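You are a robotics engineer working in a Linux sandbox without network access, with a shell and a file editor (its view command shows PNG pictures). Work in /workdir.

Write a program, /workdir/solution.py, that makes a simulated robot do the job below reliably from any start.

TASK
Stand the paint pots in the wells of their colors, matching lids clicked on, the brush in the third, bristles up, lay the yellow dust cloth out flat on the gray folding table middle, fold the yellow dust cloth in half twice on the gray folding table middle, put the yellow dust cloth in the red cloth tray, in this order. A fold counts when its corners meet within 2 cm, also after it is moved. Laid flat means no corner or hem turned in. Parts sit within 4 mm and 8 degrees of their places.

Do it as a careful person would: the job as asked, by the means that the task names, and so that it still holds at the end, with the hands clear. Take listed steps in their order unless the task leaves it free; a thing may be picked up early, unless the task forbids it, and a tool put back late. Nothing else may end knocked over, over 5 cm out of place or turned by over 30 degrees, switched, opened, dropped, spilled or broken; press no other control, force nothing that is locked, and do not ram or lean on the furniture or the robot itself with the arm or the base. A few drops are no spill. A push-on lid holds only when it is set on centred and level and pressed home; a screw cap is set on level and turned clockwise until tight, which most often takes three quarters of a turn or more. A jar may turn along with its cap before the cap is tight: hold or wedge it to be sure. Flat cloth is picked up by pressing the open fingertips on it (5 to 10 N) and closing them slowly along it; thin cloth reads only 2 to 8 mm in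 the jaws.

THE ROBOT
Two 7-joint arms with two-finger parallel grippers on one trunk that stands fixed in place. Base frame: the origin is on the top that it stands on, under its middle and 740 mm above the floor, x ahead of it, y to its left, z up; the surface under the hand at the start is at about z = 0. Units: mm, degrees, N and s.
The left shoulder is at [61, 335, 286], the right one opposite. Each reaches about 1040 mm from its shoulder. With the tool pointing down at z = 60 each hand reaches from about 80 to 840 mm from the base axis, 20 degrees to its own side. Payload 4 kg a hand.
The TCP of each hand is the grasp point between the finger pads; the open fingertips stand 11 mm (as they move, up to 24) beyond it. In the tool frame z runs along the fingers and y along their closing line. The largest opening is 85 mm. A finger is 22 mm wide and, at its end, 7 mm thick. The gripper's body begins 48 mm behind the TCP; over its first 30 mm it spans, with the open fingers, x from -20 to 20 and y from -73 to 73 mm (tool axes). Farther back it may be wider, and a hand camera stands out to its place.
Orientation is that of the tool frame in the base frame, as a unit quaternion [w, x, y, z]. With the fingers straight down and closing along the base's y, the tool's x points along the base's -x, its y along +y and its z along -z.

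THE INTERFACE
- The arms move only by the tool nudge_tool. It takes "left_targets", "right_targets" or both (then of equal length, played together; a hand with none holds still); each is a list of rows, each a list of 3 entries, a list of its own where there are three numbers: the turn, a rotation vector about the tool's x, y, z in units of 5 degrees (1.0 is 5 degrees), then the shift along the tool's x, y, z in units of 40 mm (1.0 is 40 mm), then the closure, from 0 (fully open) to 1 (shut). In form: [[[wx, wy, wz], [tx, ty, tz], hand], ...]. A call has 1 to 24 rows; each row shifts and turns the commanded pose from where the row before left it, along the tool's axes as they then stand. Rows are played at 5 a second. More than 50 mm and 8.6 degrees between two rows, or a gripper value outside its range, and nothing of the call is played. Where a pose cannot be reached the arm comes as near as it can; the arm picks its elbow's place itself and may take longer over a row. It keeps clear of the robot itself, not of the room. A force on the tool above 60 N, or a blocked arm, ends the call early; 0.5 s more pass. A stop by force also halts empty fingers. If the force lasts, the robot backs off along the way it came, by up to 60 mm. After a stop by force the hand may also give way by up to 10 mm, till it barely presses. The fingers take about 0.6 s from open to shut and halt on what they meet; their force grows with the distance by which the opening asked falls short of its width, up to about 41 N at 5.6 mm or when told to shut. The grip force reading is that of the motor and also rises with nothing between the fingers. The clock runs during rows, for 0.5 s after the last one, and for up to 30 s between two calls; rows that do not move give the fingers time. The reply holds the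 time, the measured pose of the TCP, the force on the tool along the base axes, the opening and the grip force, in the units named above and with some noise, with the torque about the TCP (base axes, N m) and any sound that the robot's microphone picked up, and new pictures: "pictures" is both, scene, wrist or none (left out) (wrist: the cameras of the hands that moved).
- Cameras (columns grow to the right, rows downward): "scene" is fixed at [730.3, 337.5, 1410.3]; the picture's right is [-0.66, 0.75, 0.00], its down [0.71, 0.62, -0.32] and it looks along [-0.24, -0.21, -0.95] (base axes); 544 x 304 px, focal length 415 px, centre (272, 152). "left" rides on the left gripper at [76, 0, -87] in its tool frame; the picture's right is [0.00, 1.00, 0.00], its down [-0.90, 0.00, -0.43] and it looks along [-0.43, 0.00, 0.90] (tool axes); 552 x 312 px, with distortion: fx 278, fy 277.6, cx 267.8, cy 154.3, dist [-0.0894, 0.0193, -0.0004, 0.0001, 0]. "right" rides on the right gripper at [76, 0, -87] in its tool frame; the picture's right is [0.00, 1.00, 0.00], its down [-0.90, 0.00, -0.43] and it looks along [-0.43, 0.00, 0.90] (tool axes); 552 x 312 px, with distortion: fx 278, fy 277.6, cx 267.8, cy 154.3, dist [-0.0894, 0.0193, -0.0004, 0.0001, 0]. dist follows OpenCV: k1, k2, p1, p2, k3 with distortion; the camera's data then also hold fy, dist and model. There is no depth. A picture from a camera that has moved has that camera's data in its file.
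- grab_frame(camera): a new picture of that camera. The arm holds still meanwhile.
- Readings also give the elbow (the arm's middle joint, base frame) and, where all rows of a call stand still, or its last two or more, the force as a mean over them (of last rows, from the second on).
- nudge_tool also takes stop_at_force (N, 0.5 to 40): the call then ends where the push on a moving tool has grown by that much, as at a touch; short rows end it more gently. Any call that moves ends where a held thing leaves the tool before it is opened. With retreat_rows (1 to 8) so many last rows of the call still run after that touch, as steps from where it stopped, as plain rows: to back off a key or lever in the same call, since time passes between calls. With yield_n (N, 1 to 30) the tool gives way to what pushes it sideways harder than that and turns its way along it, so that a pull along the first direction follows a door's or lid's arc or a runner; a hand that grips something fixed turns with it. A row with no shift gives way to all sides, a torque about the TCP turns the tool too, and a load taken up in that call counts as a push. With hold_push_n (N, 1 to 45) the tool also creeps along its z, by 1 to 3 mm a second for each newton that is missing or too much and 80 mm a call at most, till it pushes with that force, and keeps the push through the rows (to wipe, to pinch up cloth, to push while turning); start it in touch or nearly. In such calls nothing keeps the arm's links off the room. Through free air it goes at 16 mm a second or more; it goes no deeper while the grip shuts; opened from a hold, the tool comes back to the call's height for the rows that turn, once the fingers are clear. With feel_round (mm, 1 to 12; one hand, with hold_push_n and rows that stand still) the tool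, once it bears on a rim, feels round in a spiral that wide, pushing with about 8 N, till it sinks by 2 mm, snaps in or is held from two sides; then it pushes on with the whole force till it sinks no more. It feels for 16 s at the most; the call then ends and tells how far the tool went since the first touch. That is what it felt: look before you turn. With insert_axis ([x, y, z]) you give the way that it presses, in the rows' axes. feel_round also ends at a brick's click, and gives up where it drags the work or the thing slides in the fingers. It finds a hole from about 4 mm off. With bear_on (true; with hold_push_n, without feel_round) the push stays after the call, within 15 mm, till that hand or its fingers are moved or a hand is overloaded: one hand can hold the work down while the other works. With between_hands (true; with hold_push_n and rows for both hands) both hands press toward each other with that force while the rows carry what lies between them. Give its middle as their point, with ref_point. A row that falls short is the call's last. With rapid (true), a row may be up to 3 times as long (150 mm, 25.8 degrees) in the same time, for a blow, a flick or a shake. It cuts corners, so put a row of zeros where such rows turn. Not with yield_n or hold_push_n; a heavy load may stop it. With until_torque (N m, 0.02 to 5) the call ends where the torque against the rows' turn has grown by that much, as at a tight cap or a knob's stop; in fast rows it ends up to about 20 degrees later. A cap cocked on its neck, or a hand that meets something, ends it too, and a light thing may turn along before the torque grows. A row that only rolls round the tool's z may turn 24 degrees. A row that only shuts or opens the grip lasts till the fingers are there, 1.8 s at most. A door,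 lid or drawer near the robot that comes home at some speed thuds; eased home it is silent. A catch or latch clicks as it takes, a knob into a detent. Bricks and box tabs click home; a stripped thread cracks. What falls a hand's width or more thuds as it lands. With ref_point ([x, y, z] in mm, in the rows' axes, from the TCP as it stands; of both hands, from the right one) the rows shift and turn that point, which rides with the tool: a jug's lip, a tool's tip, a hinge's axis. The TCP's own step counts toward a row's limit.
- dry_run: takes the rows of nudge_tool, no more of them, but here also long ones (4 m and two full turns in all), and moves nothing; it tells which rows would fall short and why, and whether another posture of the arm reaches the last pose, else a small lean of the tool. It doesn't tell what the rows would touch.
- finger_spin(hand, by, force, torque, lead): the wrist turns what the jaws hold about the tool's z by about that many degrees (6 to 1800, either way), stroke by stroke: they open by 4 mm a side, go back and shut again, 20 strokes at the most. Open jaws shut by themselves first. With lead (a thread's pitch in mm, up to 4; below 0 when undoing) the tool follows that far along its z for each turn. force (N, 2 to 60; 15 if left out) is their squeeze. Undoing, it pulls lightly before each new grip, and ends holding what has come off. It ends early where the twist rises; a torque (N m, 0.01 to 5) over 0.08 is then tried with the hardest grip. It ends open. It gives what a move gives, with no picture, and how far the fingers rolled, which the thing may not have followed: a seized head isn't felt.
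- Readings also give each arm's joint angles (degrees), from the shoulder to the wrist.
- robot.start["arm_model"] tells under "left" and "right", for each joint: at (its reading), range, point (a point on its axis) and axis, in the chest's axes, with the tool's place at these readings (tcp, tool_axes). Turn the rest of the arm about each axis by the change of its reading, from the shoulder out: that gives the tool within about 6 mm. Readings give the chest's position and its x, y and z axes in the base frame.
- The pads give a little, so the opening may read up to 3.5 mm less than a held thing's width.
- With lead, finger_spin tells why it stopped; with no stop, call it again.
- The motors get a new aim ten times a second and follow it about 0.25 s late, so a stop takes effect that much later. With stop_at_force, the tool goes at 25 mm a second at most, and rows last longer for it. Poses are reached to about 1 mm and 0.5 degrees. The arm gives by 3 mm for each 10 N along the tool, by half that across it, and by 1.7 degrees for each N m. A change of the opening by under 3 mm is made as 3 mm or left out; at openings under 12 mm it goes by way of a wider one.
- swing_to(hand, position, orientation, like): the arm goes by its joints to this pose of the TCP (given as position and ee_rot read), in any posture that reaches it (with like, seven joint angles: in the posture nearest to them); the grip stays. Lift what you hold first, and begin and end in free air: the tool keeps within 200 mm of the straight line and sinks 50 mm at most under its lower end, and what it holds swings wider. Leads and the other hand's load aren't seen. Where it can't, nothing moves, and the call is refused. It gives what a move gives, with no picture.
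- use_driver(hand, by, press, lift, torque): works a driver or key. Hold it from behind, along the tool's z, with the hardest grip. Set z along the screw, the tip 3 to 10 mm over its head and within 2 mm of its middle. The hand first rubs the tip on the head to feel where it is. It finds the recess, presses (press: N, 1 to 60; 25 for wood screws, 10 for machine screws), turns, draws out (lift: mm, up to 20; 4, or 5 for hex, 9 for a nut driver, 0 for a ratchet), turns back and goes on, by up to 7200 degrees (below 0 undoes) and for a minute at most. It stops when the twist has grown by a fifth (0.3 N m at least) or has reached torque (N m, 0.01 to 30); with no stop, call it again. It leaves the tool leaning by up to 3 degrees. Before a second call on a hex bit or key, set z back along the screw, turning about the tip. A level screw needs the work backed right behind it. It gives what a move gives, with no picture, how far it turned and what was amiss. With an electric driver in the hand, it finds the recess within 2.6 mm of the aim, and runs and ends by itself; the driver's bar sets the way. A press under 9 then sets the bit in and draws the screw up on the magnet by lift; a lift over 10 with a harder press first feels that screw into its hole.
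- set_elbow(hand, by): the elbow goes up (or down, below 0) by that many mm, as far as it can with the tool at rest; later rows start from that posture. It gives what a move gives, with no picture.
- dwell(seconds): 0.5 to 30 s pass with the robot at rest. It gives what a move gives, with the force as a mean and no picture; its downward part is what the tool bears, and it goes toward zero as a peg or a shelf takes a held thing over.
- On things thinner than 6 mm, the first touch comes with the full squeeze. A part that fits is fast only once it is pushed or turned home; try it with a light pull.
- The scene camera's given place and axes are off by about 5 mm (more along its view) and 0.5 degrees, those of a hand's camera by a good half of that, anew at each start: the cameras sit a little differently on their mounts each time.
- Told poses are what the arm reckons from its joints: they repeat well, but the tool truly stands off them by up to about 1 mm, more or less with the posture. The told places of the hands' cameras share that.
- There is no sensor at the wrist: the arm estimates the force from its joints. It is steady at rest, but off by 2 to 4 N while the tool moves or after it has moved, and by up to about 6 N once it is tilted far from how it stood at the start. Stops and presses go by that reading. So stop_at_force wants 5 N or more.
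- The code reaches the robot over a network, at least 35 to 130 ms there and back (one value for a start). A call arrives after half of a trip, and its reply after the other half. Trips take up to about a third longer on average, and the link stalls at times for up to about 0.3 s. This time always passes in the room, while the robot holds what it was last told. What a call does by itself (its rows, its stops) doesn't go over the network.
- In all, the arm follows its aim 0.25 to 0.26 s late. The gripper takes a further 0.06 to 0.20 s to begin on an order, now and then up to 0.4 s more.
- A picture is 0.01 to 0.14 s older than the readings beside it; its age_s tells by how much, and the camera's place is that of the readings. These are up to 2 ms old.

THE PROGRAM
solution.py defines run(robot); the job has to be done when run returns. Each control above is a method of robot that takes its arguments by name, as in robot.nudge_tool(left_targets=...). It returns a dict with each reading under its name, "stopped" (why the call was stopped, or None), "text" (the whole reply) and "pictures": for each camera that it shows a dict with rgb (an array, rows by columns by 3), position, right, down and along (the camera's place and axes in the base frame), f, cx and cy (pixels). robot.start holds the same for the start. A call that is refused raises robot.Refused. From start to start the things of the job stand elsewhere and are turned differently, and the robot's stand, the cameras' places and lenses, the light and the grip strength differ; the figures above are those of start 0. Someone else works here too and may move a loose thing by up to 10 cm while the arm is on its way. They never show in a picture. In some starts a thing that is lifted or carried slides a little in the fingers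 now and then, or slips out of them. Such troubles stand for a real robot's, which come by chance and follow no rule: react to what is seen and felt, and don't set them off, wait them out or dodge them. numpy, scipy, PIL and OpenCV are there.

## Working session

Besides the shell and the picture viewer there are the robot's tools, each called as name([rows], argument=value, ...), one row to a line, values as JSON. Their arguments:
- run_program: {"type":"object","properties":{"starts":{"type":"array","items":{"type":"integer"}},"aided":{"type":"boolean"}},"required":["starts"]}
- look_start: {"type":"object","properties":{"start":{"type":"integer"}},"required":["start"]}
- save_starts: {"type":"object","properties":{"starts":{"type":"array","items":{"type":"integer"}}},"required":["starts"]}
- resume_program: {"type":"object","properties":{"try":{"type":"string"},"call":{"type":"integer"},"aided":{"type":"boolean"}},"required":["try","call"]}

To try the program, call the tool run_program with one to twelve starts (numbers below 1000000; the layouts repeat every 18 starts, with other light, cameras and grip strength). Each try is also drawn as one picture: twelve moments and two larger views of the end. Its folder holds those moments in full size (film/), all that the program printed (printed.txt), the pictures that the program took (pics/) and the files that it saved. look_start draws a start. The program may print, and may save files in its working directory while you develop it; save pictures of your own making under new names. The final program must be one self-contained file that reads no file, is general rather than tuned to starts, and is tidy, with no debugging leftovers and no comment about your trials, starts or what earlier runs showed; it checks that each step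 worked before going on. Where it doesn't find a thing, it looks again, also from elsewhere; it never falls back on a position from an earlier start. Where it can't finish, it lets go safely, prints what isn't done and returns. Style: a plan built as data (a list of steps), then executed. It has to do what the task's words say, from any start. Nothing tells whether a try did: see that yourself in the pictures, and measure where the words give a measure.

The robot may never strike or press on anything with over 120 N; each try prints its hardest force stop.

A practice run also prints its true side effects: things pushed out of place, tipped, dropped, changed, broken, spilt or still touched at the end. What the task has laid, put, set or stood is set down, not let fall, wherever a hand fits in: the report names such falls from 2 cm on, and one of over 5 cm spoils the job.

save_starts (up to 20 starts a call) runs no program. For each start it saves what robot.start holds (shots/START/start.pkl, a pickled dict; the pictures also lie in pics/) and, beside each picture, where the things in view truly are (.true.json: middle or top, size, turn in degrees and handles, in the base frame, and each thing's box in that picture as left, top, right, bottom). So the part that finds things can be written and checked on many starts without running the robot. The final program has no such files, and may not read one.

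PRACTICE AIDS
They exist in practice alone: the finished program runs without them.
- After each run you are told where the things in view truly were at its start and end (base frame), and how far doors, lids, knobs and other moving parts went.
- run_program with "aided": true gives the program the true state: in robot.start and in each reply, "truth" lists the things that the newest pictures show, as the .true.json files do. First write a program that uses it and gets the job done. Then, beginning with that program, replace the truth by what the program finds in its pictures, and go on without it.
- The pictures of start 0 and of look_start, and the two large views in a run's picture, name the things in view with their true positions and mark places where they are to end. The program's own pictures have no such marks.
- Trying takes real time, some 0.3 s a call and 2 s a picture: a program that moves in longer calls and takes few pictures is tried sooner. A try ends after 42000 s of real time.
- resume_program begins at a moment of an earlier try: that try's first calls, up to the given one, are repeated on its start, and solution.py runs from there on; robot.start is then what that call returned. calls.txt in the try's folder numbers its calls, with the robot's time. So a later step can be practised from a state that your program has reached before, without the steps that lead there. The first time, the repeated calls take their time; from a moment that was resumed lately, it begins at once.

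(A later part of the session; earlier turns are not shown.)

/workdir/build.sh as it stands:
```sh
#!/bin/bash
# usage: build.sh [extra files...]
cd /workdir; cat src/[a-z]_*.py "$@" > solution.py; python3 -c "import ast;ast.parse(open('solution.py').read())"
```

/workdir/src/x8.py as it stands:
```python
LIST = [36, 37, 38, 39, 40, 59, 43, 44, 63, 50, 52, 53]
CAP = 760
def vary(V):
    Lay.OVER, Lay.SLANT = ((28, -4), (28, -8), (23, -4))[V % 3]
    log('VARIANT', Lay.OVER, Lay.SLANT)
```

```bash
cd /workdir && ./build.sh src/dev.py src/x8.py src/dev2.py && cat /tmp/t_dev.py && time python3 /tmp/t_dev.py 0 2>&1 | tail -20; grep EV /tmp/fk/log.txt | tail -40
```

```text
import sys,os
sys.path.insert(0,'/workdir')
src=open('/workdir/t_fake.py').read().replace("src=open('solution.py').read()","src=open('solution.py').read()").replace("b=Body(r);","os.chdir('/tmp/fk'); b=Body(M['spied'](r));").replace("sc.shoot=V","sc.shoot=lambda:(b.robot.grab_frame('left'),V())[1]")
os.makedirs('/tmp/fk',exist_ok=True)
exec(src)
0  [200 100] 235 s | 2c s243 2@25 3@34: 2 at [230 100] c-45 o0.03 6s | fold: 2 at [240  70] c-15 o0.00 6s | fold: 2 at [220 130] c-105 o0.00 3s | tray:1
EV 52 plan Hold 2@61 0@92 span 240 cost 1 at [270, 70] course -15 
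EV 64 pinch [3. 3.] rl o40 | n12 open 0.34 top 61 z [1, 1, 2, 1] 03:125 12:161 01:132 23:227 02:202 13:238
EV 70 glide [3.0, 3.0] | n14 open 0.34 top 61 z [1, 1, 2, 1] 03:125 12:161 01:132 23:227 02:202 13:238
EV 81 see share 1.01 sides [0, 1, 0, 1] worst 2 rough 0.0 | n15 open 0.34 top 61 z [1, 1, 2, 1] 03:125 12:161 01:132 23:227 02:202 13:238
EV 81 plan Hold 1@28 0@43 span 136 cost 1 at [270, 70] course -75 
EV 93 pinch [3. 3.] lr o64 | n17 open 0.34 top 61 z [1, 1, 2, 1] 03:125 12:161 01:132 23:227 02:202 13:238
EV 99 glide [3.0, 3.0] | n19 open 0.34 top 61 z [1, 1, 2, 1] 03:125 12:161 01:132 23:227 02:202 13:238
EV 114 see share 1.02 sides [1, 0, 1, 0] worst 2 rough 0.0 | n20 open 0.34 top 61 z [1, 1, 2, 1] 03:125 12:161 01:132 23:227 02:202 13:238
EV 133 drag  
EV 135 see share 1.02 sides [0, 0, 0, 0] worst 2 rough 0.0 | n22 open 0.34 top 61 z [1, 1, 2, 1] 03:125 12:161 01:132 23:227 02:202 13:238
EV 142 drag  
EV 145 see share 1.02 sides [0, 0, 0, 0] worst 2 rough 0.0 | n23 open 0.34 top 61 z [1, 1, 2, 1] 03:125 12:161 01:132 23:227 02:202 13:238
EV 173 see share 0.99 sides [-2, -1, -2, -1] worst 2 rough 0.0 | n30 open 0.34 top 61 z [1, 1, 2, 1] 03:125 12:161 01:132 23:227 02:202 13:238
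EV 189 pat  | n31 open 0.34 top 61 z [1, 1, 2, 1] 03:125 12:161 01:132 23:227 02:202 13:238
EV 195 see share 0.99 sides [-2, -1, -2, -1] worst 2 rough 0.0 | n32 open 0.34 top 61 z [1, 1, 2, 1] 03:125 12:161 01:132 23:227 02:202 13:238
EV 10 see share 0.32 sides 165 worst 30 | n1 open 0.33 top 61 z [1,7,1,1] 03:169 12:180 01:139 23:189 02:177 13:284
EV 18 pinch [3. 3.] rl o40 2@25 3@34 span 243 cost 2 at [230 100] c-45 | n3 open 0.33 top 61 z [1,7,1,1] 03:169 12:180 01:139 23:189 02:177 13:284
EV 34 glide [3.0, 3.0] | n4 open 0.33 top 61 z [1,7,1,1] 03:169 12:180 01:139 23:189 02:177 13:284
EV 47 see share 1.01 sides 1 worst 1 | n5 open 0.33 top 61 z [1,7,1,1] 03:169 12:180 01:139 23:189 02:177 13:284
EV 59 pinch [3. 3.] rl o40  span 243 cost 2 at [240  70] c-15 | n7 open 0.33 top 61 z [1,7,1,1] 03:169 12:180 01:139 23:189 02:177 13:284
EV 66 glide [3.0, 3.0] | n8 open 0.33 top 61 z [1,7,1,1] 03:169 12:180 01:139 23:189 02:177 13:284
EV 78 see share 0.99 sides 2 worst 1 | n9 open 0.33 top 61 z [1,7,1,1] 03:169 12:180 01:139 23:189 02:177 13:284
EV 112 pat  
EV 117 see share 0.99 sides 2 worst 1 | n10 open 0.33 top 61 z [1,7,1,1] 03:169 12:180 01:139 23:189 02:177 13:284
EV 137 pinch [3. 3.] rl o85  span 136 cost 2 at [220 130] c-105 | n12 open 0.33 top 61 z [1,7,1,1] 03:169 12:180 01:139 23:189 02:177 13:284
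EV 143 glide [3.0, 3.0] | n13 open 0.33 top 61 z [1,7,1,1] 03:169 12:180 01:139 23:189 02:177 13:284
EV 159 see share 0.98 sides 3 worst 1 | n14 open 0.33 top 61 z [1,7,1,1] 03:169 12:180 01:139 23:189 02:177 13:284
EV 176 drag  
EV 178 see share 0.98 sides 3 worst 1 | n16 open 0.33 top 61 z [1,7,1,1] 03:169 12:180 01:139 23:189 02:177 13:284
EV 185 drag  
EV 188 see share 0.98 sides 3 worst 1 | n17 open 0.33 top 61 z [1,7,1,1] 03:169 12:180 01:139 23:189 02:177 13:284
EV stow [70.0]  | n18 open 0.33 top 61 z [1,7,1,1] 03:169 12:180 01:139 23:189 02:177 13:284
EV stow [3.0]  | n19 open 0.33 top 61 z [1,7,1,1] 03:169 12:180 01:139 23:189 02:177 13:284
EV stow [3.0]  | n20 open 0.33 top 61 z [1,7,1,1] 03:169 12:180 01:139 23:189 02:177 13:284
EV stow [3.0]  | n21 open 0.33 top 61 z [1,7,1,1] 03:169 12:180 01:139 23:189 02:177 13:284
EV stow [32.0]  | n22 open 0.33 top 61 z [1,7,1,1] 03:169 12:180 01:139 23:189 02:177 13:284
EV stow [32.0]  | n23 open 0.33 top 61 z [1,7,1,1] 03:169 12:180 01:139 23:189 02:177 13:284
EV 220 see share 1.02 sides 0 worst 1 | n24 open 0.33 top 61 z [1,7,1,1] 03:169 12:180 01:139 23:189 02:177 13:284
EV 232 pat  
EV 235 see share 1.02 sides 0 worst 1 | n25 open 0.33 top 61 z [1,7,1,1] 03:169 12:180 01:139 23:189 02:177 13:284
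real	0m17.738s
user	0m15.095s
sys	0m2.437s
```

```bash
cd /workdir && cat src/a_core.py src/b_plan.py
```

```text
import contextlib
import dataclasses
import functools
import itertools
import math
import re

import cv2
import numpy as np
from scipy import ndimage, optimize
from scipy.spatial.transform import Rotation

FULL_OPEN = 85.0
CAMERA_TILT = 25.5
CAMERA_PLACE = np.array([76.0, 0.0, -87.0])
WRIST_TO_TCP = 309.5
GIVE = 0.3                      # mm that the arm gives along the tool for each newton


class Trouble(Exception):
    """A step cannot go on as planned."""


# ---------------------------------------------------------------- geometry
# A hand's pose is seven numbers: x, y, z of the TCP, the heading of the tool's x (the camera's side),
# the lean of the fingers toward the base's x and y, in degrees, and the opening.

def unit(v):
    v = np.asarray(v, float)
    return v / max(np.linalg.norm(v), 1e-9)


def apart(a, b):
    return float(np.linalg.norm(np.asarray(a)[:2] - np.asarray(b)[:2]))


def heading(degrees):
    return np.array([math.cos(math.radians(degrees)), math.sin(math.radians(degrees))])


def bearing(v):
    return math.degrees(math.atan2(v[1], v[0]))


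def wrap(degrees, period=360.0):
    return (degrees + period / 2) % period - period / 2


def across(v):
    return np.array([-v[1], v[0]])


def spun(v, degrees):
    """Vectors in the plane, turned anticlockwise."""
    c, s = heading(degrees)
    return np.asarray(v, float) @ np.array([[c, s], [-s, c]])


def pose(xy, z, yaw, lean=(0.0, 0.0), opening=FULL_OPEN):
    return np.array([xy[0], xy[1], z, yaw, lean[0], lean[1], opening], float)


def axes_of(p):
    """The tool's axes, as columns, for one pose or an array of poses."""
    flat = np.radians(np.reshape(p, (-1, 7))[:, 3:6])
    zero = np.zeros(len(flat))
    c, s = np.cos(flat[:, 0]), np.sin(flat[:, 0])
    upright = np.stack([c, s, zero, s, -c, zero, zero, zero, zero - 1], 1).reshape(-1, 3, 3)
    lean = Rotation.from_rotvec(np.c_[flat[:, 2], -flat[:, 1], zero]).as_matrix()
    return (lean @ upright).reshape(np.shape(p)[:-1] + (3, 3))


def pose_of(position, axes, near_yaw, opening):
    z = axes[:, 2]
    lean = unit(z[:2]) * math.degrees(math.acos(np.clip(-z[2], -1, 1)))
    upright = Rotation.from_rotvec([-lean[1], lean[0], 0.0], degrees=True).as_matrix() @ axes
    return pose(position, position[2], near_yaw + wrap(bearing(upright[:, 0]) - near_yaw), lean, opening)


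def moved(p, dxy=(0.0, 0.0), dz=0.0, opening=None):
    p = p + np.array([dxy[0], dxy[1], dz, 0, 0, 0, 0.0])
    if opening is not None:
        p[6] = opening
    return p


def tip_reach(opening):
    """How far the fingertips stand beyond the TCP at this opening."""
    return 24.0 - 0.935 * (56.94 - np.sqrt(57.15 ** 2 - (opening / 2 - 4.9) ** 2))


def tip_pose(xy, z, yaw, lean=(0.0, 0.0), opening=0.0):
    """The pose that puts the middle between the fingertips at this place."""
    return by_tips(pose(xy, z, yaw, lean, opening))


def by_tips(poses):
    """Poses given by the place of the fingertips, as poses of the TCP."""
    poses = np.array(poses)
    poses[..., :3] -= axes_of(poses)[..., 2] * tip_reach(poses[..., 6, None])
    return poses


def tip_of(p):
    return p[:3] + axes_of(p)[:, 2] * tip_reach(p[6])


def view_pose(xy, height, yaw, tilt=CAMERA_TILT, opening=FULL_OPEN):
    """The pose whose camera looks at this place from this height: straight down at the full tilt."""
    p = pose(np.asarray(xy)[:2] + heading(yaw) * height * math.tan(math.radians(CAMERA_TILT - tilt)),
             height, yaw, heading(yaw) * tilt, opening)
    p[:3] -= axes_of(p) @ CAMERA_PLACE
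    return p


def rows_between(a, b, step=45.0, angle=8.0):
    d = b - a
    tilt, lean = math.hypot(d[4], d[5]), max(math.hypot(a[4], a[5]), math.hypot(b[4], b[5]))
    return max(np.linalg.norm(d[:3]) / step, math.hypot(abs(d[3]) + tilt * lean / 120, tilt) / angle)


# ---------------------------------------------------------------- the arms

class Kinematics:
    """An arm's joints, worked for many postures at once."""

    def __init__(self, model, chest, chest_axes, sign):
        frame = np.array(chest_axes, float).T
        self.sign = sign
        self.rest = np.radians(model["at"])
        self.limits = np.array(model["range"], float)
        self.points = np.array(model["point"]) @ frame.T + chest
        self.axes = np.array([unit(a) for a in model["axis"]]) @ frame.T
        self.skews = np.array([np.cross(np.eye(3), a) for a in self.axes])
        self.tcp = frame @ model["tcp"] + chest
        self.tool = Rotation.from_matrix(frame @ np.array(model["tool_axes"]).T).as_matrix()
        self.foot, self.shoulder = self.points[0], self.points[1]
        self.upper = np.linalg.norm(self.points[3] - self.points[1])
        self.fore = np.linalg.norm(self.points[5] - self.points[3])

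    def forward(self, q):
        """For each posture: the TCP, the tool's axes, and each joint's point and axis."""
        rot, shift = np.tile(np.eye(3), (len(q), 1, 1)), np.zeros((len(q), 3))
        points, axes = np.empty((len(q), 7, 3)), np.empty((len(q), 7, 3))
        for i, skew in enumerate(self.skews):
            points[:, i], axes[:, i] = rot @ self.points[i] + shift, rot @ self.axes[i]
            angle = (q[:, i] - self.rest[i])[:, None, None]
            rot = rot @ (np.eye(3) + np.sin(angle) * skew + (1 - np.cos(angle)) * (skew @ skew))
            shift = points[:, i] - rot @ self.points[i]
        return rot @ self.tcp + shift, rot @ self.tool, points, axes

    def follow(self, q, poses, rounds=3):
        """The postures that the least joint motion reaches, their joints' points, and the misses in mm."""
        goal, q = axes_of(poses), q.copy()
        for left in range(rounds, -1, -1):
            tcp, tool, points, axes = self.forward(q)
            twist = np.cross(tool, goal, axis=1).sum(2) / 2
            miss = np.c_[poses[:, :3] - tcp, 200 * twist]
            size = np.linalg.norm(miss, axis=1)
            if not left or size.max() < 1:
                return q, points, size
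            jac = np.concatenate([np.cross(axes, tcp[:, None] - points), 200 * axes], 2)
            miss *= np.minimum(1, 120 / np.maximum(size, 1e-6))[:, None]
            q += (jac @ np.linalg.solve(jac.transpose(0, 2, 1) @ jac + 60 * np.eye(6), miss[..., None]))[..., 0]

    def upright(self, poses):
        """The postures with the elbow up that reach these poses."""
        z = axes_of(poses)[:, :, 2]
        arm = poses[:, :3] - WRIST_TO_TCP * z - self.shoulder
        span = np.clip(np.linalg.norm(arm, axis=1), abs(self.upper - self.fore) + 1, self.upper + self.fore - 1)
        azimuth = np.arctan2(arm[:, 1], arm[:, 0])
        lift = np.arctan2(np.hypot(arm[:, 0], arm[:, 1]), arm[:, 2]) - np.arccos(
            (self.upper ** 2 + span ** 2 - self.fore ** 2) / (2 * self.upper * span))
        bend = np.arccos((span ** 2 - self.upper ** 2 - self.fore ** 2) / (2 * self.upper * self.fore))
        pitch = np.arctan2(z[:, 0] * np.cos(azimuth) + z[:, 1] * np.sin(azimuth), z[:, 2]) % (2 * np.pi)
        roll = -self.sign * (np.radians(poses[:, 3]) - azimuth)
        q = np.c_[-self.sign * azimuth, lift, 0 * lift, bend, 0 * lift, pitch - lift - bend, roll]
        return self.follow(q, poses, 12)[0]


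class Hand:
    """One arm: its model, its newest readings and the pose that it was last told."""

    def __init__(self, side, start):
        self.side = side
        self.sign = 1 if side == "left" else -1
        self.model = Kinematics(start["arm_model"][side], np.array(start["chest position"]), start["chest axes"],
                                self.sign)
        self.read(start)
        self.aim = moved(self.pose, opening=FULL_OPEN)

    def read(self, reply):
        def get(name):
            return np.array(reply[f"{self.side}_{name}"], float)

        w, x, y, z = get("ee_rot")
        self.joints = np.radians(get("joint angles"))
        self.force = get("wrist_force")
        self.opening = float(get("gripper_width"))
        rolled = self.joints.copy()
        rolled[[4, 6]] = 0
        axes = self.model.forward(rolled[None])[3][0]
        yaw = wrap(bearing(axes[5]) - 90) - self.sign * math.degrees(
            self.joints[6] + self.joints[4] * math.cos(self.joints[5]))
        self.pose = pose_of(get("position"), Rotation.from_quat([x, y, z, w]).as_matrix(), yaw, self.opening)

    def outward(self, xy):
        """The heading from the shoulder to this place: the middle of the wrist's range there."""
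        return bearing(np.asarray(xy)[:2] - self.model.shoulder[:2])

    def yaws(self, xy, yaw, period=180.0):
        """The headings, whole periods from this one, that lie in the wrist's range at this place."""
        middle = self.outward(xy)
        first = middle + wrap(yaw - middle, period)
        count = int(180 / period) + 1
        return [first + k * period for k in range(-count, count + 1) if abs(first + k * period - middle) < 165]


class Path:
    """Rows for one hand or both, gathered before they are played."""

    def __init__(self, *hands):
        self.hands = hands
        self.rows = {hand: [hand.aim] for hand in hands}

    def ends(self):
        return [self.rows[hand][-1] for hand in self.hands]

    def to(self, *goals, speed=220.0, rows=1):
        """Straight on to one pose for each hand, at most at this speed in mm/s."""
        count = max([rows] + [math.ceil(rows_between(a, b, speed / 5) - 1e-6) for a, b in zip(self.ends(), goals)])
        for hand, start, goal in zip(self.hands, self.ends(), goals):
            self.rows[hand] += [start + (goal - start) * i / count for i in range(1, count + 1)]
        return self

    def through(self, keys, speed=220.0):
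        """On through a list of poses for each hand, without halting at them."""
        keys = np.array([np.vstack([start, way]) for start, way in zip(self.ends(), keys)])
        legs = [max(rows_between(a, b, speed / 5) for a, b in zip(keys[:, i], keys[:, i + 1])) + 1e-6
                for i in range(keys.shape[1] - 1)]
        marks = np.r_[0, np.cumsum(legs)]
        times = np.linspace(0, marks[-1], math.ceil(marks[-1]) + 1)[1:]
        for hand, way in zip(self.hands, keys):
            self.rows[hand] += list(np.array([np.interp(times, marks, column) for column in way.T]).T)
        return self

    def up(self, dz, **how):
        return self.to(*[moved(p, dz=dz) for p in self.ends()], **how)

    def grip(self, opening, rows=1):
        return self.to(*[moved(p, opening=opening) for p in self.ends()], rows=rows)

    def wait(self, rows):
        return self.to(*self.ends(), rows=rows)


# ---------------------------------------------------------------- rehearsing a motion

FORBIDDEN = 100.0               # the cost from which a way is not gone
SAFE_HEIGHT = 130.0             # fingertips this high pass over all that stands on the table
SWING_HEIGHT = 180.0            # and from this height they do so in a swing, which may sink

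# Balls that cover the hand, in the tool's axes: x, y when shut, y gained for each mm of opening, z, radius.
FINGER_BALLS = np.array([(x, s * y, s * 0.5, z, r) for s in (-1, 1) for x, y, z, r in (
    (-6, 3, -5, 5), (6, 3, -5, 5), (-5, 5, -18, 7), (5, 5, -18, 7), (0, 9, -32, 11), (0, 16, -48, 15))])
PALM_BALLS = np.array([(0, -41, -0.14, -68, 22), (0, 41, 0.14, -68, 22), (0, 0, 0, -75, 28), (0, 0, 0, -115, 44),
                       (0, 0, 0, -160, 46), (0, 0, 0, -210, 46), (0, 0, 0, -260, 48), (0, 0, 0, -310, 54),
                       (78, 0, 0, -97, 33), (45, 0, 0, -120, 30)])
HAND_BALLS = np.vstack([FINGER_BALLS, PALM_BALLS])
COLUMN_HEIGHTS = np.arange(30.0, 300, 50)
BALL_RADII = np.r_[HAND_BALLS[:, 4], [48.0] * 4, [54.0] * 6, [52.0] * len(COLUMN_HEIGHTS)]
OUTER = slice(0, len(HAND_BALLS))
COARSE = np.r_[4, 10, len(FINGER_BALLS):len(BALL_RADII)]
COARSE_RADII = BALL_RADII[COARSE] + np.r_[18, 18, [0] * (len(COARSE) - 2)]
# The robot's own middle: its foot, the plate on it, the mast and the head.
TRUNK_BALLS = np.array([(0, 0, 15, 54), (45, 0, 98, 36), (0, 0, 98, 40), (-50, 0, 98, 40), (-100, 0, 98, 45)]
                       + [(-0.27 * z, 0, 100 + z, 32) for z in range(40, 800, 45)] + [(-220, 0, 950, 130)], float)


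def hand_balls(poses):
    opening = poses[..., 6, None]
    z = HAND_BALLS[:, 3] + (np.arange(len(HAND_BALLS)) < len(FINGER_BALLS)) * tip_reach(opening)
    local = np.stack([HAND_BALLS[:, 0] + 0 * z, HAND_BALLS[:, 1] + HAND_BALLS[:, 2] * opening, z], -1)
    return poses[..., None, :3] + local @ np.swapaxes(axes_of(poses), -1, -2)


def arm_balls(model, poses, points):
    shoulder, elbow, wrist = (points[..., i, None, :] for i in (1, 3, 5))
    column = np.c_[np.tile(model.foot[:2], (len(COLUMN_HEIGHTS), 1)), COLUMN_HEIGHTS]
    return np.concatenate([hand_balls(poses),
                           wrist + (elbow - wrist) * np.linspace(0.2, 0.8, 4)[:, None],
                           elbow + (shoulder - elbow) * np.linspace(0, 0.85, 6)[:, None],
                           np.broadcast_to(column, poses.shape[:-1] + column.shape)], -2)


def gap_between(a, a_radii, b, b_radii):
    """The least gap between two sets of balls, over all leading axes."""
    square = (a ** 2).sum(-1)[..., :, None] + (b ** 2).sum(-1)[..., None, :] - 2 * a @ np.swapaxes(b, -1, -2)
    return (np.sqrt(np.maximum(square, 0)) - a_radii[:, None] - b_radii).min((-1, -2))


def block(a, b, radius, height):
    """Something that stands on the table: a line in the plane, a radius round it, and its height."""
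    return np.array([a[0], a[1], b[0], b[1], radius, height], float)


def table_top(left_edge):
    return block((-1e4, left_edge - 1e5), (1e4, left_edge - 1e5), 1e5, 0)


def plan_gap(xy, blocks):
    """How far each point lies from each block's outline, seen from above."""
    start, line = blocks[:, :2], blocks[:, 2:4] - blocks[:, :2]
    offset = np.asarray(xy)[..., None, :2] - start
    along = np.clip((offset * line).sum(-1) / np.maximum((line ** 2).sum(-1), 1e-9), 0, 1)
    return np.linalg.norm(offset - along[..., None] * line, axis=-1) - blocks[:, 4]


def block_gap(balls, radii, blocks):
    if not len(blocks):
        return np.full(balls.shape[:-2], 1e3)
    blocks = np.array(blocks)
    side, above = plan_gap(balls, blocks), balls[..., 2, None] - blocks[:, 5]
    gap = np.hypot(np.maximum(side, 0), np.maximum(above, 0)) + np.minimum(np.maximum(side, above), 0)
    return (gap - radii[:, None]).min((-1, -2))


def squeeze(margin, hard, easy):
    """A cost that is nothing with an easy margin, 1 at the hard limit and forbidding beyond it."""
    short = np.maximum(easy - margin, 0) / (easy - hard)
    return np.where(margin < hard, FORBIDDEN * short, short ** 2)


LEANS = np.array([[(x, y) for y in range(-40, 41, 8)] for x in range(-32, 33, 8)], float)


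def lean_strains(hand, tips, leans):
    """How hard it comes to the arm to have its fingertips at each place with each of that place's leans."""
    angle = np.radians(np.linalg.norm(leans, axis=-1, keepdims=True))
    back = np.concatenate([-np.radians(leans) * np.sinc(angle / np.pi), np.cos(angle)], -1)
    arm = tips[:, None, None] + back * (WRIST_TO_TCP + 24) - hand.model.shoulder
    span, aside = np.linalg.norm(arm, axis=-1), np.linalg.norm(arm[..., :2], axis=-1)
    trunk = gap_between(tips[:, None, None, None] + back[..., None, :] * np.array([[110.0], [220.0], [330.0]]),
                        np.full(3, 52.0), TRUNK_BALLS[:9, :3], TRUNK_BALLS[:9, 3])
    return sum((np.maximum(short, 0) / scale) ** 2 for short, scale in (
        (280 - span, 14), (span - 695, 14), (190 - aside, 40), (35 - trunk, 12), (angle[..., 0] - 0.72, 0.03)))


def easy_leans(tips, wishes):
    """For each hand and place of its fingertips, a lean near the wished one that keeps the arm at ease.

    Hands that are near each other splay apart, and lean alike along the line between them."""
    first, last = (tips[hand][:, :2] for hand in (list(tips)[0], list(tips)[-1]))
    span = np.linalg.norm(last - first, axis=1)[:, None, None, None]
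    line = np.where(span > 1, (last - first)[:, None, None] / np.maximum(span, 1), [1.0, 0.0])
    grid = LEANS[..., :1] * line + LEANS[..., 1:] * line[..., ::-1] * [-1, 1]
    costs, splays = {}, {}
    for hand, side in zip(tips, (1, -1)):
        splays[hand] = line * side * np.clip((160 - span) / 6, 0, 12) * (span > 1)
        costs[hand] = lean_strains(hand, tips[hand], grid + splays[hand]) \
            + ((grid - wishes[:, None, None]) ** 2).sum(-1) / 15 ** 2
    shared = sum(cost.min(2, keepdims=True) for cost in costs.values())
    leans = {}
    for hand, cost in costs.items():
        cost = np.where(span[..., 0] < 200, cost - cost.min(2, keepdims=True) + shared, cost)
        weight = np.exp(-4 * (cost - cost.min((1, 2), keepdims=True)))[..., None]
        leans[hand] = (weight * grid).sum((1, 2)) / weight.sum((1, 2)) + splays[hand][:, 0, 0]
    return leans


class Rehearsal:
    """Ways that one hand might go, each a list of key poses, tried on the arm's model."""

    def __init__(self, hand, ways, blocks, from_here=False, steps=3, leaving=False):
        self.ways = np.array(ways)
        model = hand.model
        share = np.arange(1, steps + 1)[:, None] / steps
        legs = self.ways[:, :-1, None] + np.diff(self.ways, axis=1)[:, :, None] * share
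        poses = np.concatenate([self.ways[:, :1], legs.reshape(len(ways), -1, 7)], 1)
        q = np.tile(hand.joints, (len(ways), 1)) if from_here else model.upright(poses[:, 0])
        joints, points, misses = [], [], []
        poses = poses[:, int(leaving):]
        for i in range(poses.shape[1]):
            q, at, miss = model.follow(q, poses[:, i], 6)
            joints.append(q), points.append(at), misses.append(miss)
        self.joints = np.degrees(np.stack(joints, 1))
        balls = arm_balls(model, poses, np.stack(points, 1))
        self.balls = balls[:, :, COARSE]
        room = np.minimum(self.joints - model.limits[:, 0], model.limits[:, 1] - self.joints).min(1)
        own = len(BALL_RADII) - len(COLUMN_HEIGHTS) - 1
        self.parts = {
            "reach": squeeze(-np.max(misses, 0), -6.0, -2.0),
            "joints": squeeze(room, np.array([8, 8, 8, 2.5, 8, 3, 7]), np.array([40, 30, 60, 14, 50, 15, 35])).sum(1),
            "trunk": squeeze(gap_between(self.balls, COARSE_RADII, TRUNK_BALLS[:, :3], TRUNK_BALLS[:, 3]).min(1), 8, 35),
            "column": squeeze(gap_between(balls[:, :, OUTER], BALL_RADII[OUTER], balls[:, :, own:],
                                          BALL_RADII[own:]).min(1), 15, 45),
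            "things": 3 * squeeze(block_gap(balls[:, :, OUTER], BALL_RADII[OUTER], blocks[1:]).min(1), 1.5, 14),
            "table": squeeze(block_gap(balls[:, :, len(FINGER_BALLS):own], BALL_RADII[len(FINGER_BALLS):own],
                                       blocks[:1]).min(1), 6, 20)}
        self.cost = sum(self.parts.values())

    def clear_of(self, balls):
        return squeeze(gap_between(self.balls, COARSE_RADII, balls, COARSE_RADII).min(1), 10, 45)


class Body:
    """The robot's controls."""

    def __init__(self, robot):
        self.robot = robot
        self.left, self.right = self.hands = [Hand(side, robot.start) for side in ("left", "right")]
        self.reply = robot.start
        self.heard, self.row_reached = "", 0
        self.table = table_top(1e4)
        self.things = lambda: []

    def blocks(self):
        """The table's top and then all that stands on it."""
        return [self.table] + self.things()

    def other(self, hand):
        return self.right if hand is self.left else self.left

    def take(self, reply):
        self.reply = reply
        self.heard += reply["text"]
        for hand in self.hands:
            hand.read(reply)
        return reply["stopped"]

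    @staticmethod
    def row(a, b):
        axes = axes_of(a)
        spin = Rotation.from_matrix(axes.T @ axes_of(b)).as_rotvec(degrees=True) / 5
        return [spin.tolist(), (axes.T @ (b[:3] - a[:3]) / 40).tolist(), float(np.clip(1 - b[6] / FULL_OPEN, 0, 1))]

    def play(self, path, **options):
        """Plays a path; tells why it stopped early, or None."""
        count = len(path.rows[path.hands[0]]) - 1
        for first in range(0, count, 24):
            rows = {hand: path.rows[hand][first:first + 25] for hand in path.hands}
            targets = {hand.side + "_targets": [self.row(a, b) for a, b in zip(poses, poses[1:])]
                       for hand, poses in rows.items()}
            stopped = self.take(self.robot.nudge_tool(**targets, **options))
            for hand, poses in rows.items():
                hand.aim = poses[-1]
                if stopped or "hold_push_n" in options or rows_between(hand.aim, hand.pose, 1.6, 1.0) > 1:
                    down = axes_of(hand.pose)[:, 2]
                    load = -float(hand.force @ down)
                    hand.aim = moved(hand.pose, opening=hand.aim[6])
                    hand.aim[:3] += down * GIVE * (load if load > 4 and not stopped else 0)
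            if stopped:
                row = re.search(r"row (\d+)", stopped)
                self.row_reached = min(count, first + (int(row.group(1)) if row else 24))
                return stopped
        return None

    def play_out(self, path):
        """Plays a path to its end, also where the cloth leaves a hand on the way; tells whether it did leave."""
        stopped, left = self.play(path), False
        while stopped:
            if "left the tool" not in stopped:
                raise Trouble(f"the way is barred: {stopped}")
            rest = [path.rows[hand][self.row_reached:] for hand in path.hands]
            path, left = Path(*path.hands).through(rest, 130), True
            stopped = self.play(path)
        return left

    def rate(self, ways):
        """The cost of each way. Both hands go the ways of the same number together; a hand with none rests."""
        trials = [Rehearsal(hand, ways.get(hand, [[self.rest_pose(hand)]]), self.blocks()) for hand in self.hands]
        return trials[0].cost + trials[1].cost + 2 * trials[0].clear_of(trials[1].balls)

    def polish(self, ways, stiffness, rounds=5, count=36):
        """Searches at random for leans that make these ways easier; the fingertips keep their places.

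        For each key, the stiffness is the cost of ten degrees; the first key keeps its lean. Gives the cost and the ways."""
        random = np.random.default_rng(0)
        tips = {hand: np.array([np.r_[tip_of(p), p[3:]] for p in way]) for hand, way in ways.items()}
        places = np.linspace(0, 4, len(stiffness))[:, None]
        blend = np.maximum(0, 1 - abs(places - np.arange(1, 5)))
        blend[1:, 0] = np.maximum(blend[1:, 0], places[1:, 0] < 1)
        best, spread = np.zeros((len(ways), 4, 2)), 9.0
        for _ in range(rounds):
            shape = (count,) + best.shape
            draws = best + spread * (random.normal(size=shape) * 0.6 + random.normal(size=(count, 1, 4, 2)) * 0.7) \
                * (random.random((count, 1, 4, 1)) < 0.7)
            draws[0] = best
            offsets = np.zeros((count, len(ways), len(stiffness), 7))
            offsets[..., 4:6] = blend @ draws
            tried = {hand: by_tips(keys + offsets[:, i]) for i, (hand, keys) in enumerate(tips.items())}
            costs = self.rate(tried) + ((offsets / 10) ** 2).sum((1, 3)) @ stiffness
            i = np.argmin(costs)
            best, spread = draws[i], spread * (0.9 if costs[i] > FORBIDDEN else 0.6)
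        return float(costs[i]), {hand: keys[i] for hand, keys in tried.items()}

    def swing(self, hand, goal):
        """Goes by the joints to this pose, with the elbow up; tells what hindered it, or None."""
        if tip_of(hand.aim)[2] < SWING_HEIGHT - 10:
            self.play(Path(hand).up(SWING_HEIGHT - tip_of(hand.aim)[2]))
        x, y, z, w = Rotation.from_matrix(axes_of(goal)).as_quat()
        like = np.degrees(hand.model.upright(goal[None])[0])
        try:
            stopped = self.take(self.robot.swing_to(hand=hand.side, position=goal[:3].tolist(),
                                                    orientation=[w, x, y, z], like=like.tolist()))
        except self.robot.Refused as refusal:
            return str(refusal)
        hand.aim = moved(hand.pose, opening=hand.aim[6])
        return stopped

    def rest_pose(self, hand):
        return pose((410, 450) if hand is self.left else (420, -350), 260, 5, opening=hand.aim[6])

    def routes(self, hand, goal):
        """Ways of five keys from where the hand is to the goal: at once, early or late, over the top or by the side."""
        start, rest = hand.aim, self.rest_pose(hand)
        quarters = [start + (goal - start) * i / 4 for i in range(5)]
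        bow = np.outer([0, 0.8, 1, 0.8, 0], np.eye(7)[2] * 90)
        out = np.outer([0, 0.8, 1, 0.8, 0], np.r_[heading(hand.outward(quarters[2])) * 110, np.zeros(5)])
        rest[3] = quarters[2][3]
        ways = np.array([quarters, quarters + bow, quarters + out, quarters + out + bow,
                         [start, quarters[2], goal, goal, goal], [start, start, start, quarters[2], goal],
                         [start, rest, rest, rest, goal], [start, rest, goal, goal, goal]])
        lengths = [sum(rows_between(a, b) for a, b in zip(way, way[1:])) for way in ways]
        return ways, np.array(lengths) / 25 + [0, 0.1, 0.1, 0.2, 0.3, 0.3, 0.3, 0.3]

    def best_route(self, goals):
        """The best routes of the left and the right hand to their goals, and their cost."""
        routes = [self.routes(hand, goals[hand]) for hand in self.hands]
        trials = [Rehearsal(hand, ways, self.blocks(), True, leaving=True) for hand, (ways, _) in zip(self.hands, routes)]
        left, right = (trial.cost + (trial.joints[:, -1, 2] / 60) ** 2 + extra for trial, (_, extra) in zip(trials, routes))
        gaps = gap_between(trials[0].balls[:, None], COARSE_RADII, trials[1].balls[None], COARSE_RADII)
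        total = left[:, None] + right + 2 * squeeze(gaps[:, :, 1:].min(2), 8, 45)
        i, j = np.unravel_index(np.argmin(total), total.shape)
        return (routes[0][0][i], routes[1][0][j]), float(total[i, j])

    def route(self, goals):
        """The best routes to the goals, and their cost; a hand with no goal gives way if it must."""
        ways, cost = self.best_route({hand: goals.get(hand, hand.aim) for hand in self.hands})
        if len(goals) == 1 and cost > 2:
            aside = self.best_route({hand: goals.get(hand, self.rest_pose(hand)) for hand in self.hands})
            ways, cost = min((ways, cost), (aside[0], aside[1] + 0.5), key=lambda choice: choice[1])
        return ways, cost

    def go(self, ways):
        moving = {hand: way for hand, way in zip(self.hands, ways) if np.ptp(way, axis=0).max() > 1e-6}
        return self.play(Path(*moving).through(moving.values())) if moving else None

    def draw_near(self, goals):
        """Goes a part of the way and sets the elbows right there, since they drift on long ways; tells whether it could."""
        for shares in ((1, 0.7), (0.7, 1), (0.7, 0.7), (1, 0), (0, 1), (0.4, 0.4)):
            ways, cost = self.best_route({hand: hand.aim + (goals.get(hand, hand.aim) - hand.aim) * share
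                                          for hand, share in zip(self.hands, shares)})
            if cost < 8:
                stopped = self.go(ways)
                self.raise_elbows(self.hands, 6)
                return not stopped
        return False

    def travel(self, goals):
        """Takes the hands through free air to these poses."""
        low = [hand for hand in goals if tip_of(hand.aim)[2] < SAFE_HEIGHT - 25 and apart(hand.aim, goals[hand]) > 40]
        if low:
            self.play(Path(*low).to(*[moved(hand.aim, dz=SAFE_HEIGHT - tip_of(hand.aim)[2]) for hand in low]))
        self.raise_elbows(goals, 45)
        ways, cost = self.route(goals)
        if cost >= FORBIDDEN and self.draw_near(goals):
            ways, cost = self.route(goals)
        stopped = self.go(ways) if cost < FORBIDDEN else self.swing_round(goals)
        if not stopped and not self.arrived(goals):
            stopped = self.swing_round(goals) or (None if self.arrived(goals) else "an arm fell short")
        if stopped:
            raise Trouble(f"the way is barred: {stopped}")

    def raise_elbows(self, hands, drift):
        """Brings back up the elbows that have drifted sideways by more than so many degrees."""
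        for hand in hands:
            if abs(math.degrees(hand.joints[2])) > drift:
                with contextlib.suppress(self.robot.Refused):
                    self.take(self.robot.set_elbow(hand=hand.side, by=150))

    def arrived(self, goals):
        """Whether the hands are at their goals, with the arms at ease."""
        self.raise_elbows(goals, 22)
        return all(rows_between(hand.pose, goal, 9, 5) < 1 and abs(math.degrees(hand.joints[2])) < 80
                   for hand, goal in goals.items())

    def swing_round(self, goals):
        """Reaches the goals by the joints and by way of the rest poses, where no straight route serves."""
        for hand in sorted(self.hands, key=lambda hand: -hand.sign * hand.aim[1]):
            if rows_between(hand.aim, self.rest_pose(hand)) > 0.5 or abs(math.degrees(hand.joints[2])) > 45:
                self.swing(hand, self.rest_pose(hand))
        ways, cost = self.best_route({hand: goals.get(hand, hand.aim) for hand in self.hands})
        if cost < FORBIDDEN:
            return self.go(ways)
        for hand, goal in goals.items():
            stopped = self.swing(hand, moved(goal, dz=max(0.0, SWING_HEIGHT - tip_of(goal)[2])))
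            if stopped:
                return stopped
        return self.play(Path(*goals).to(*goals.values()))
```

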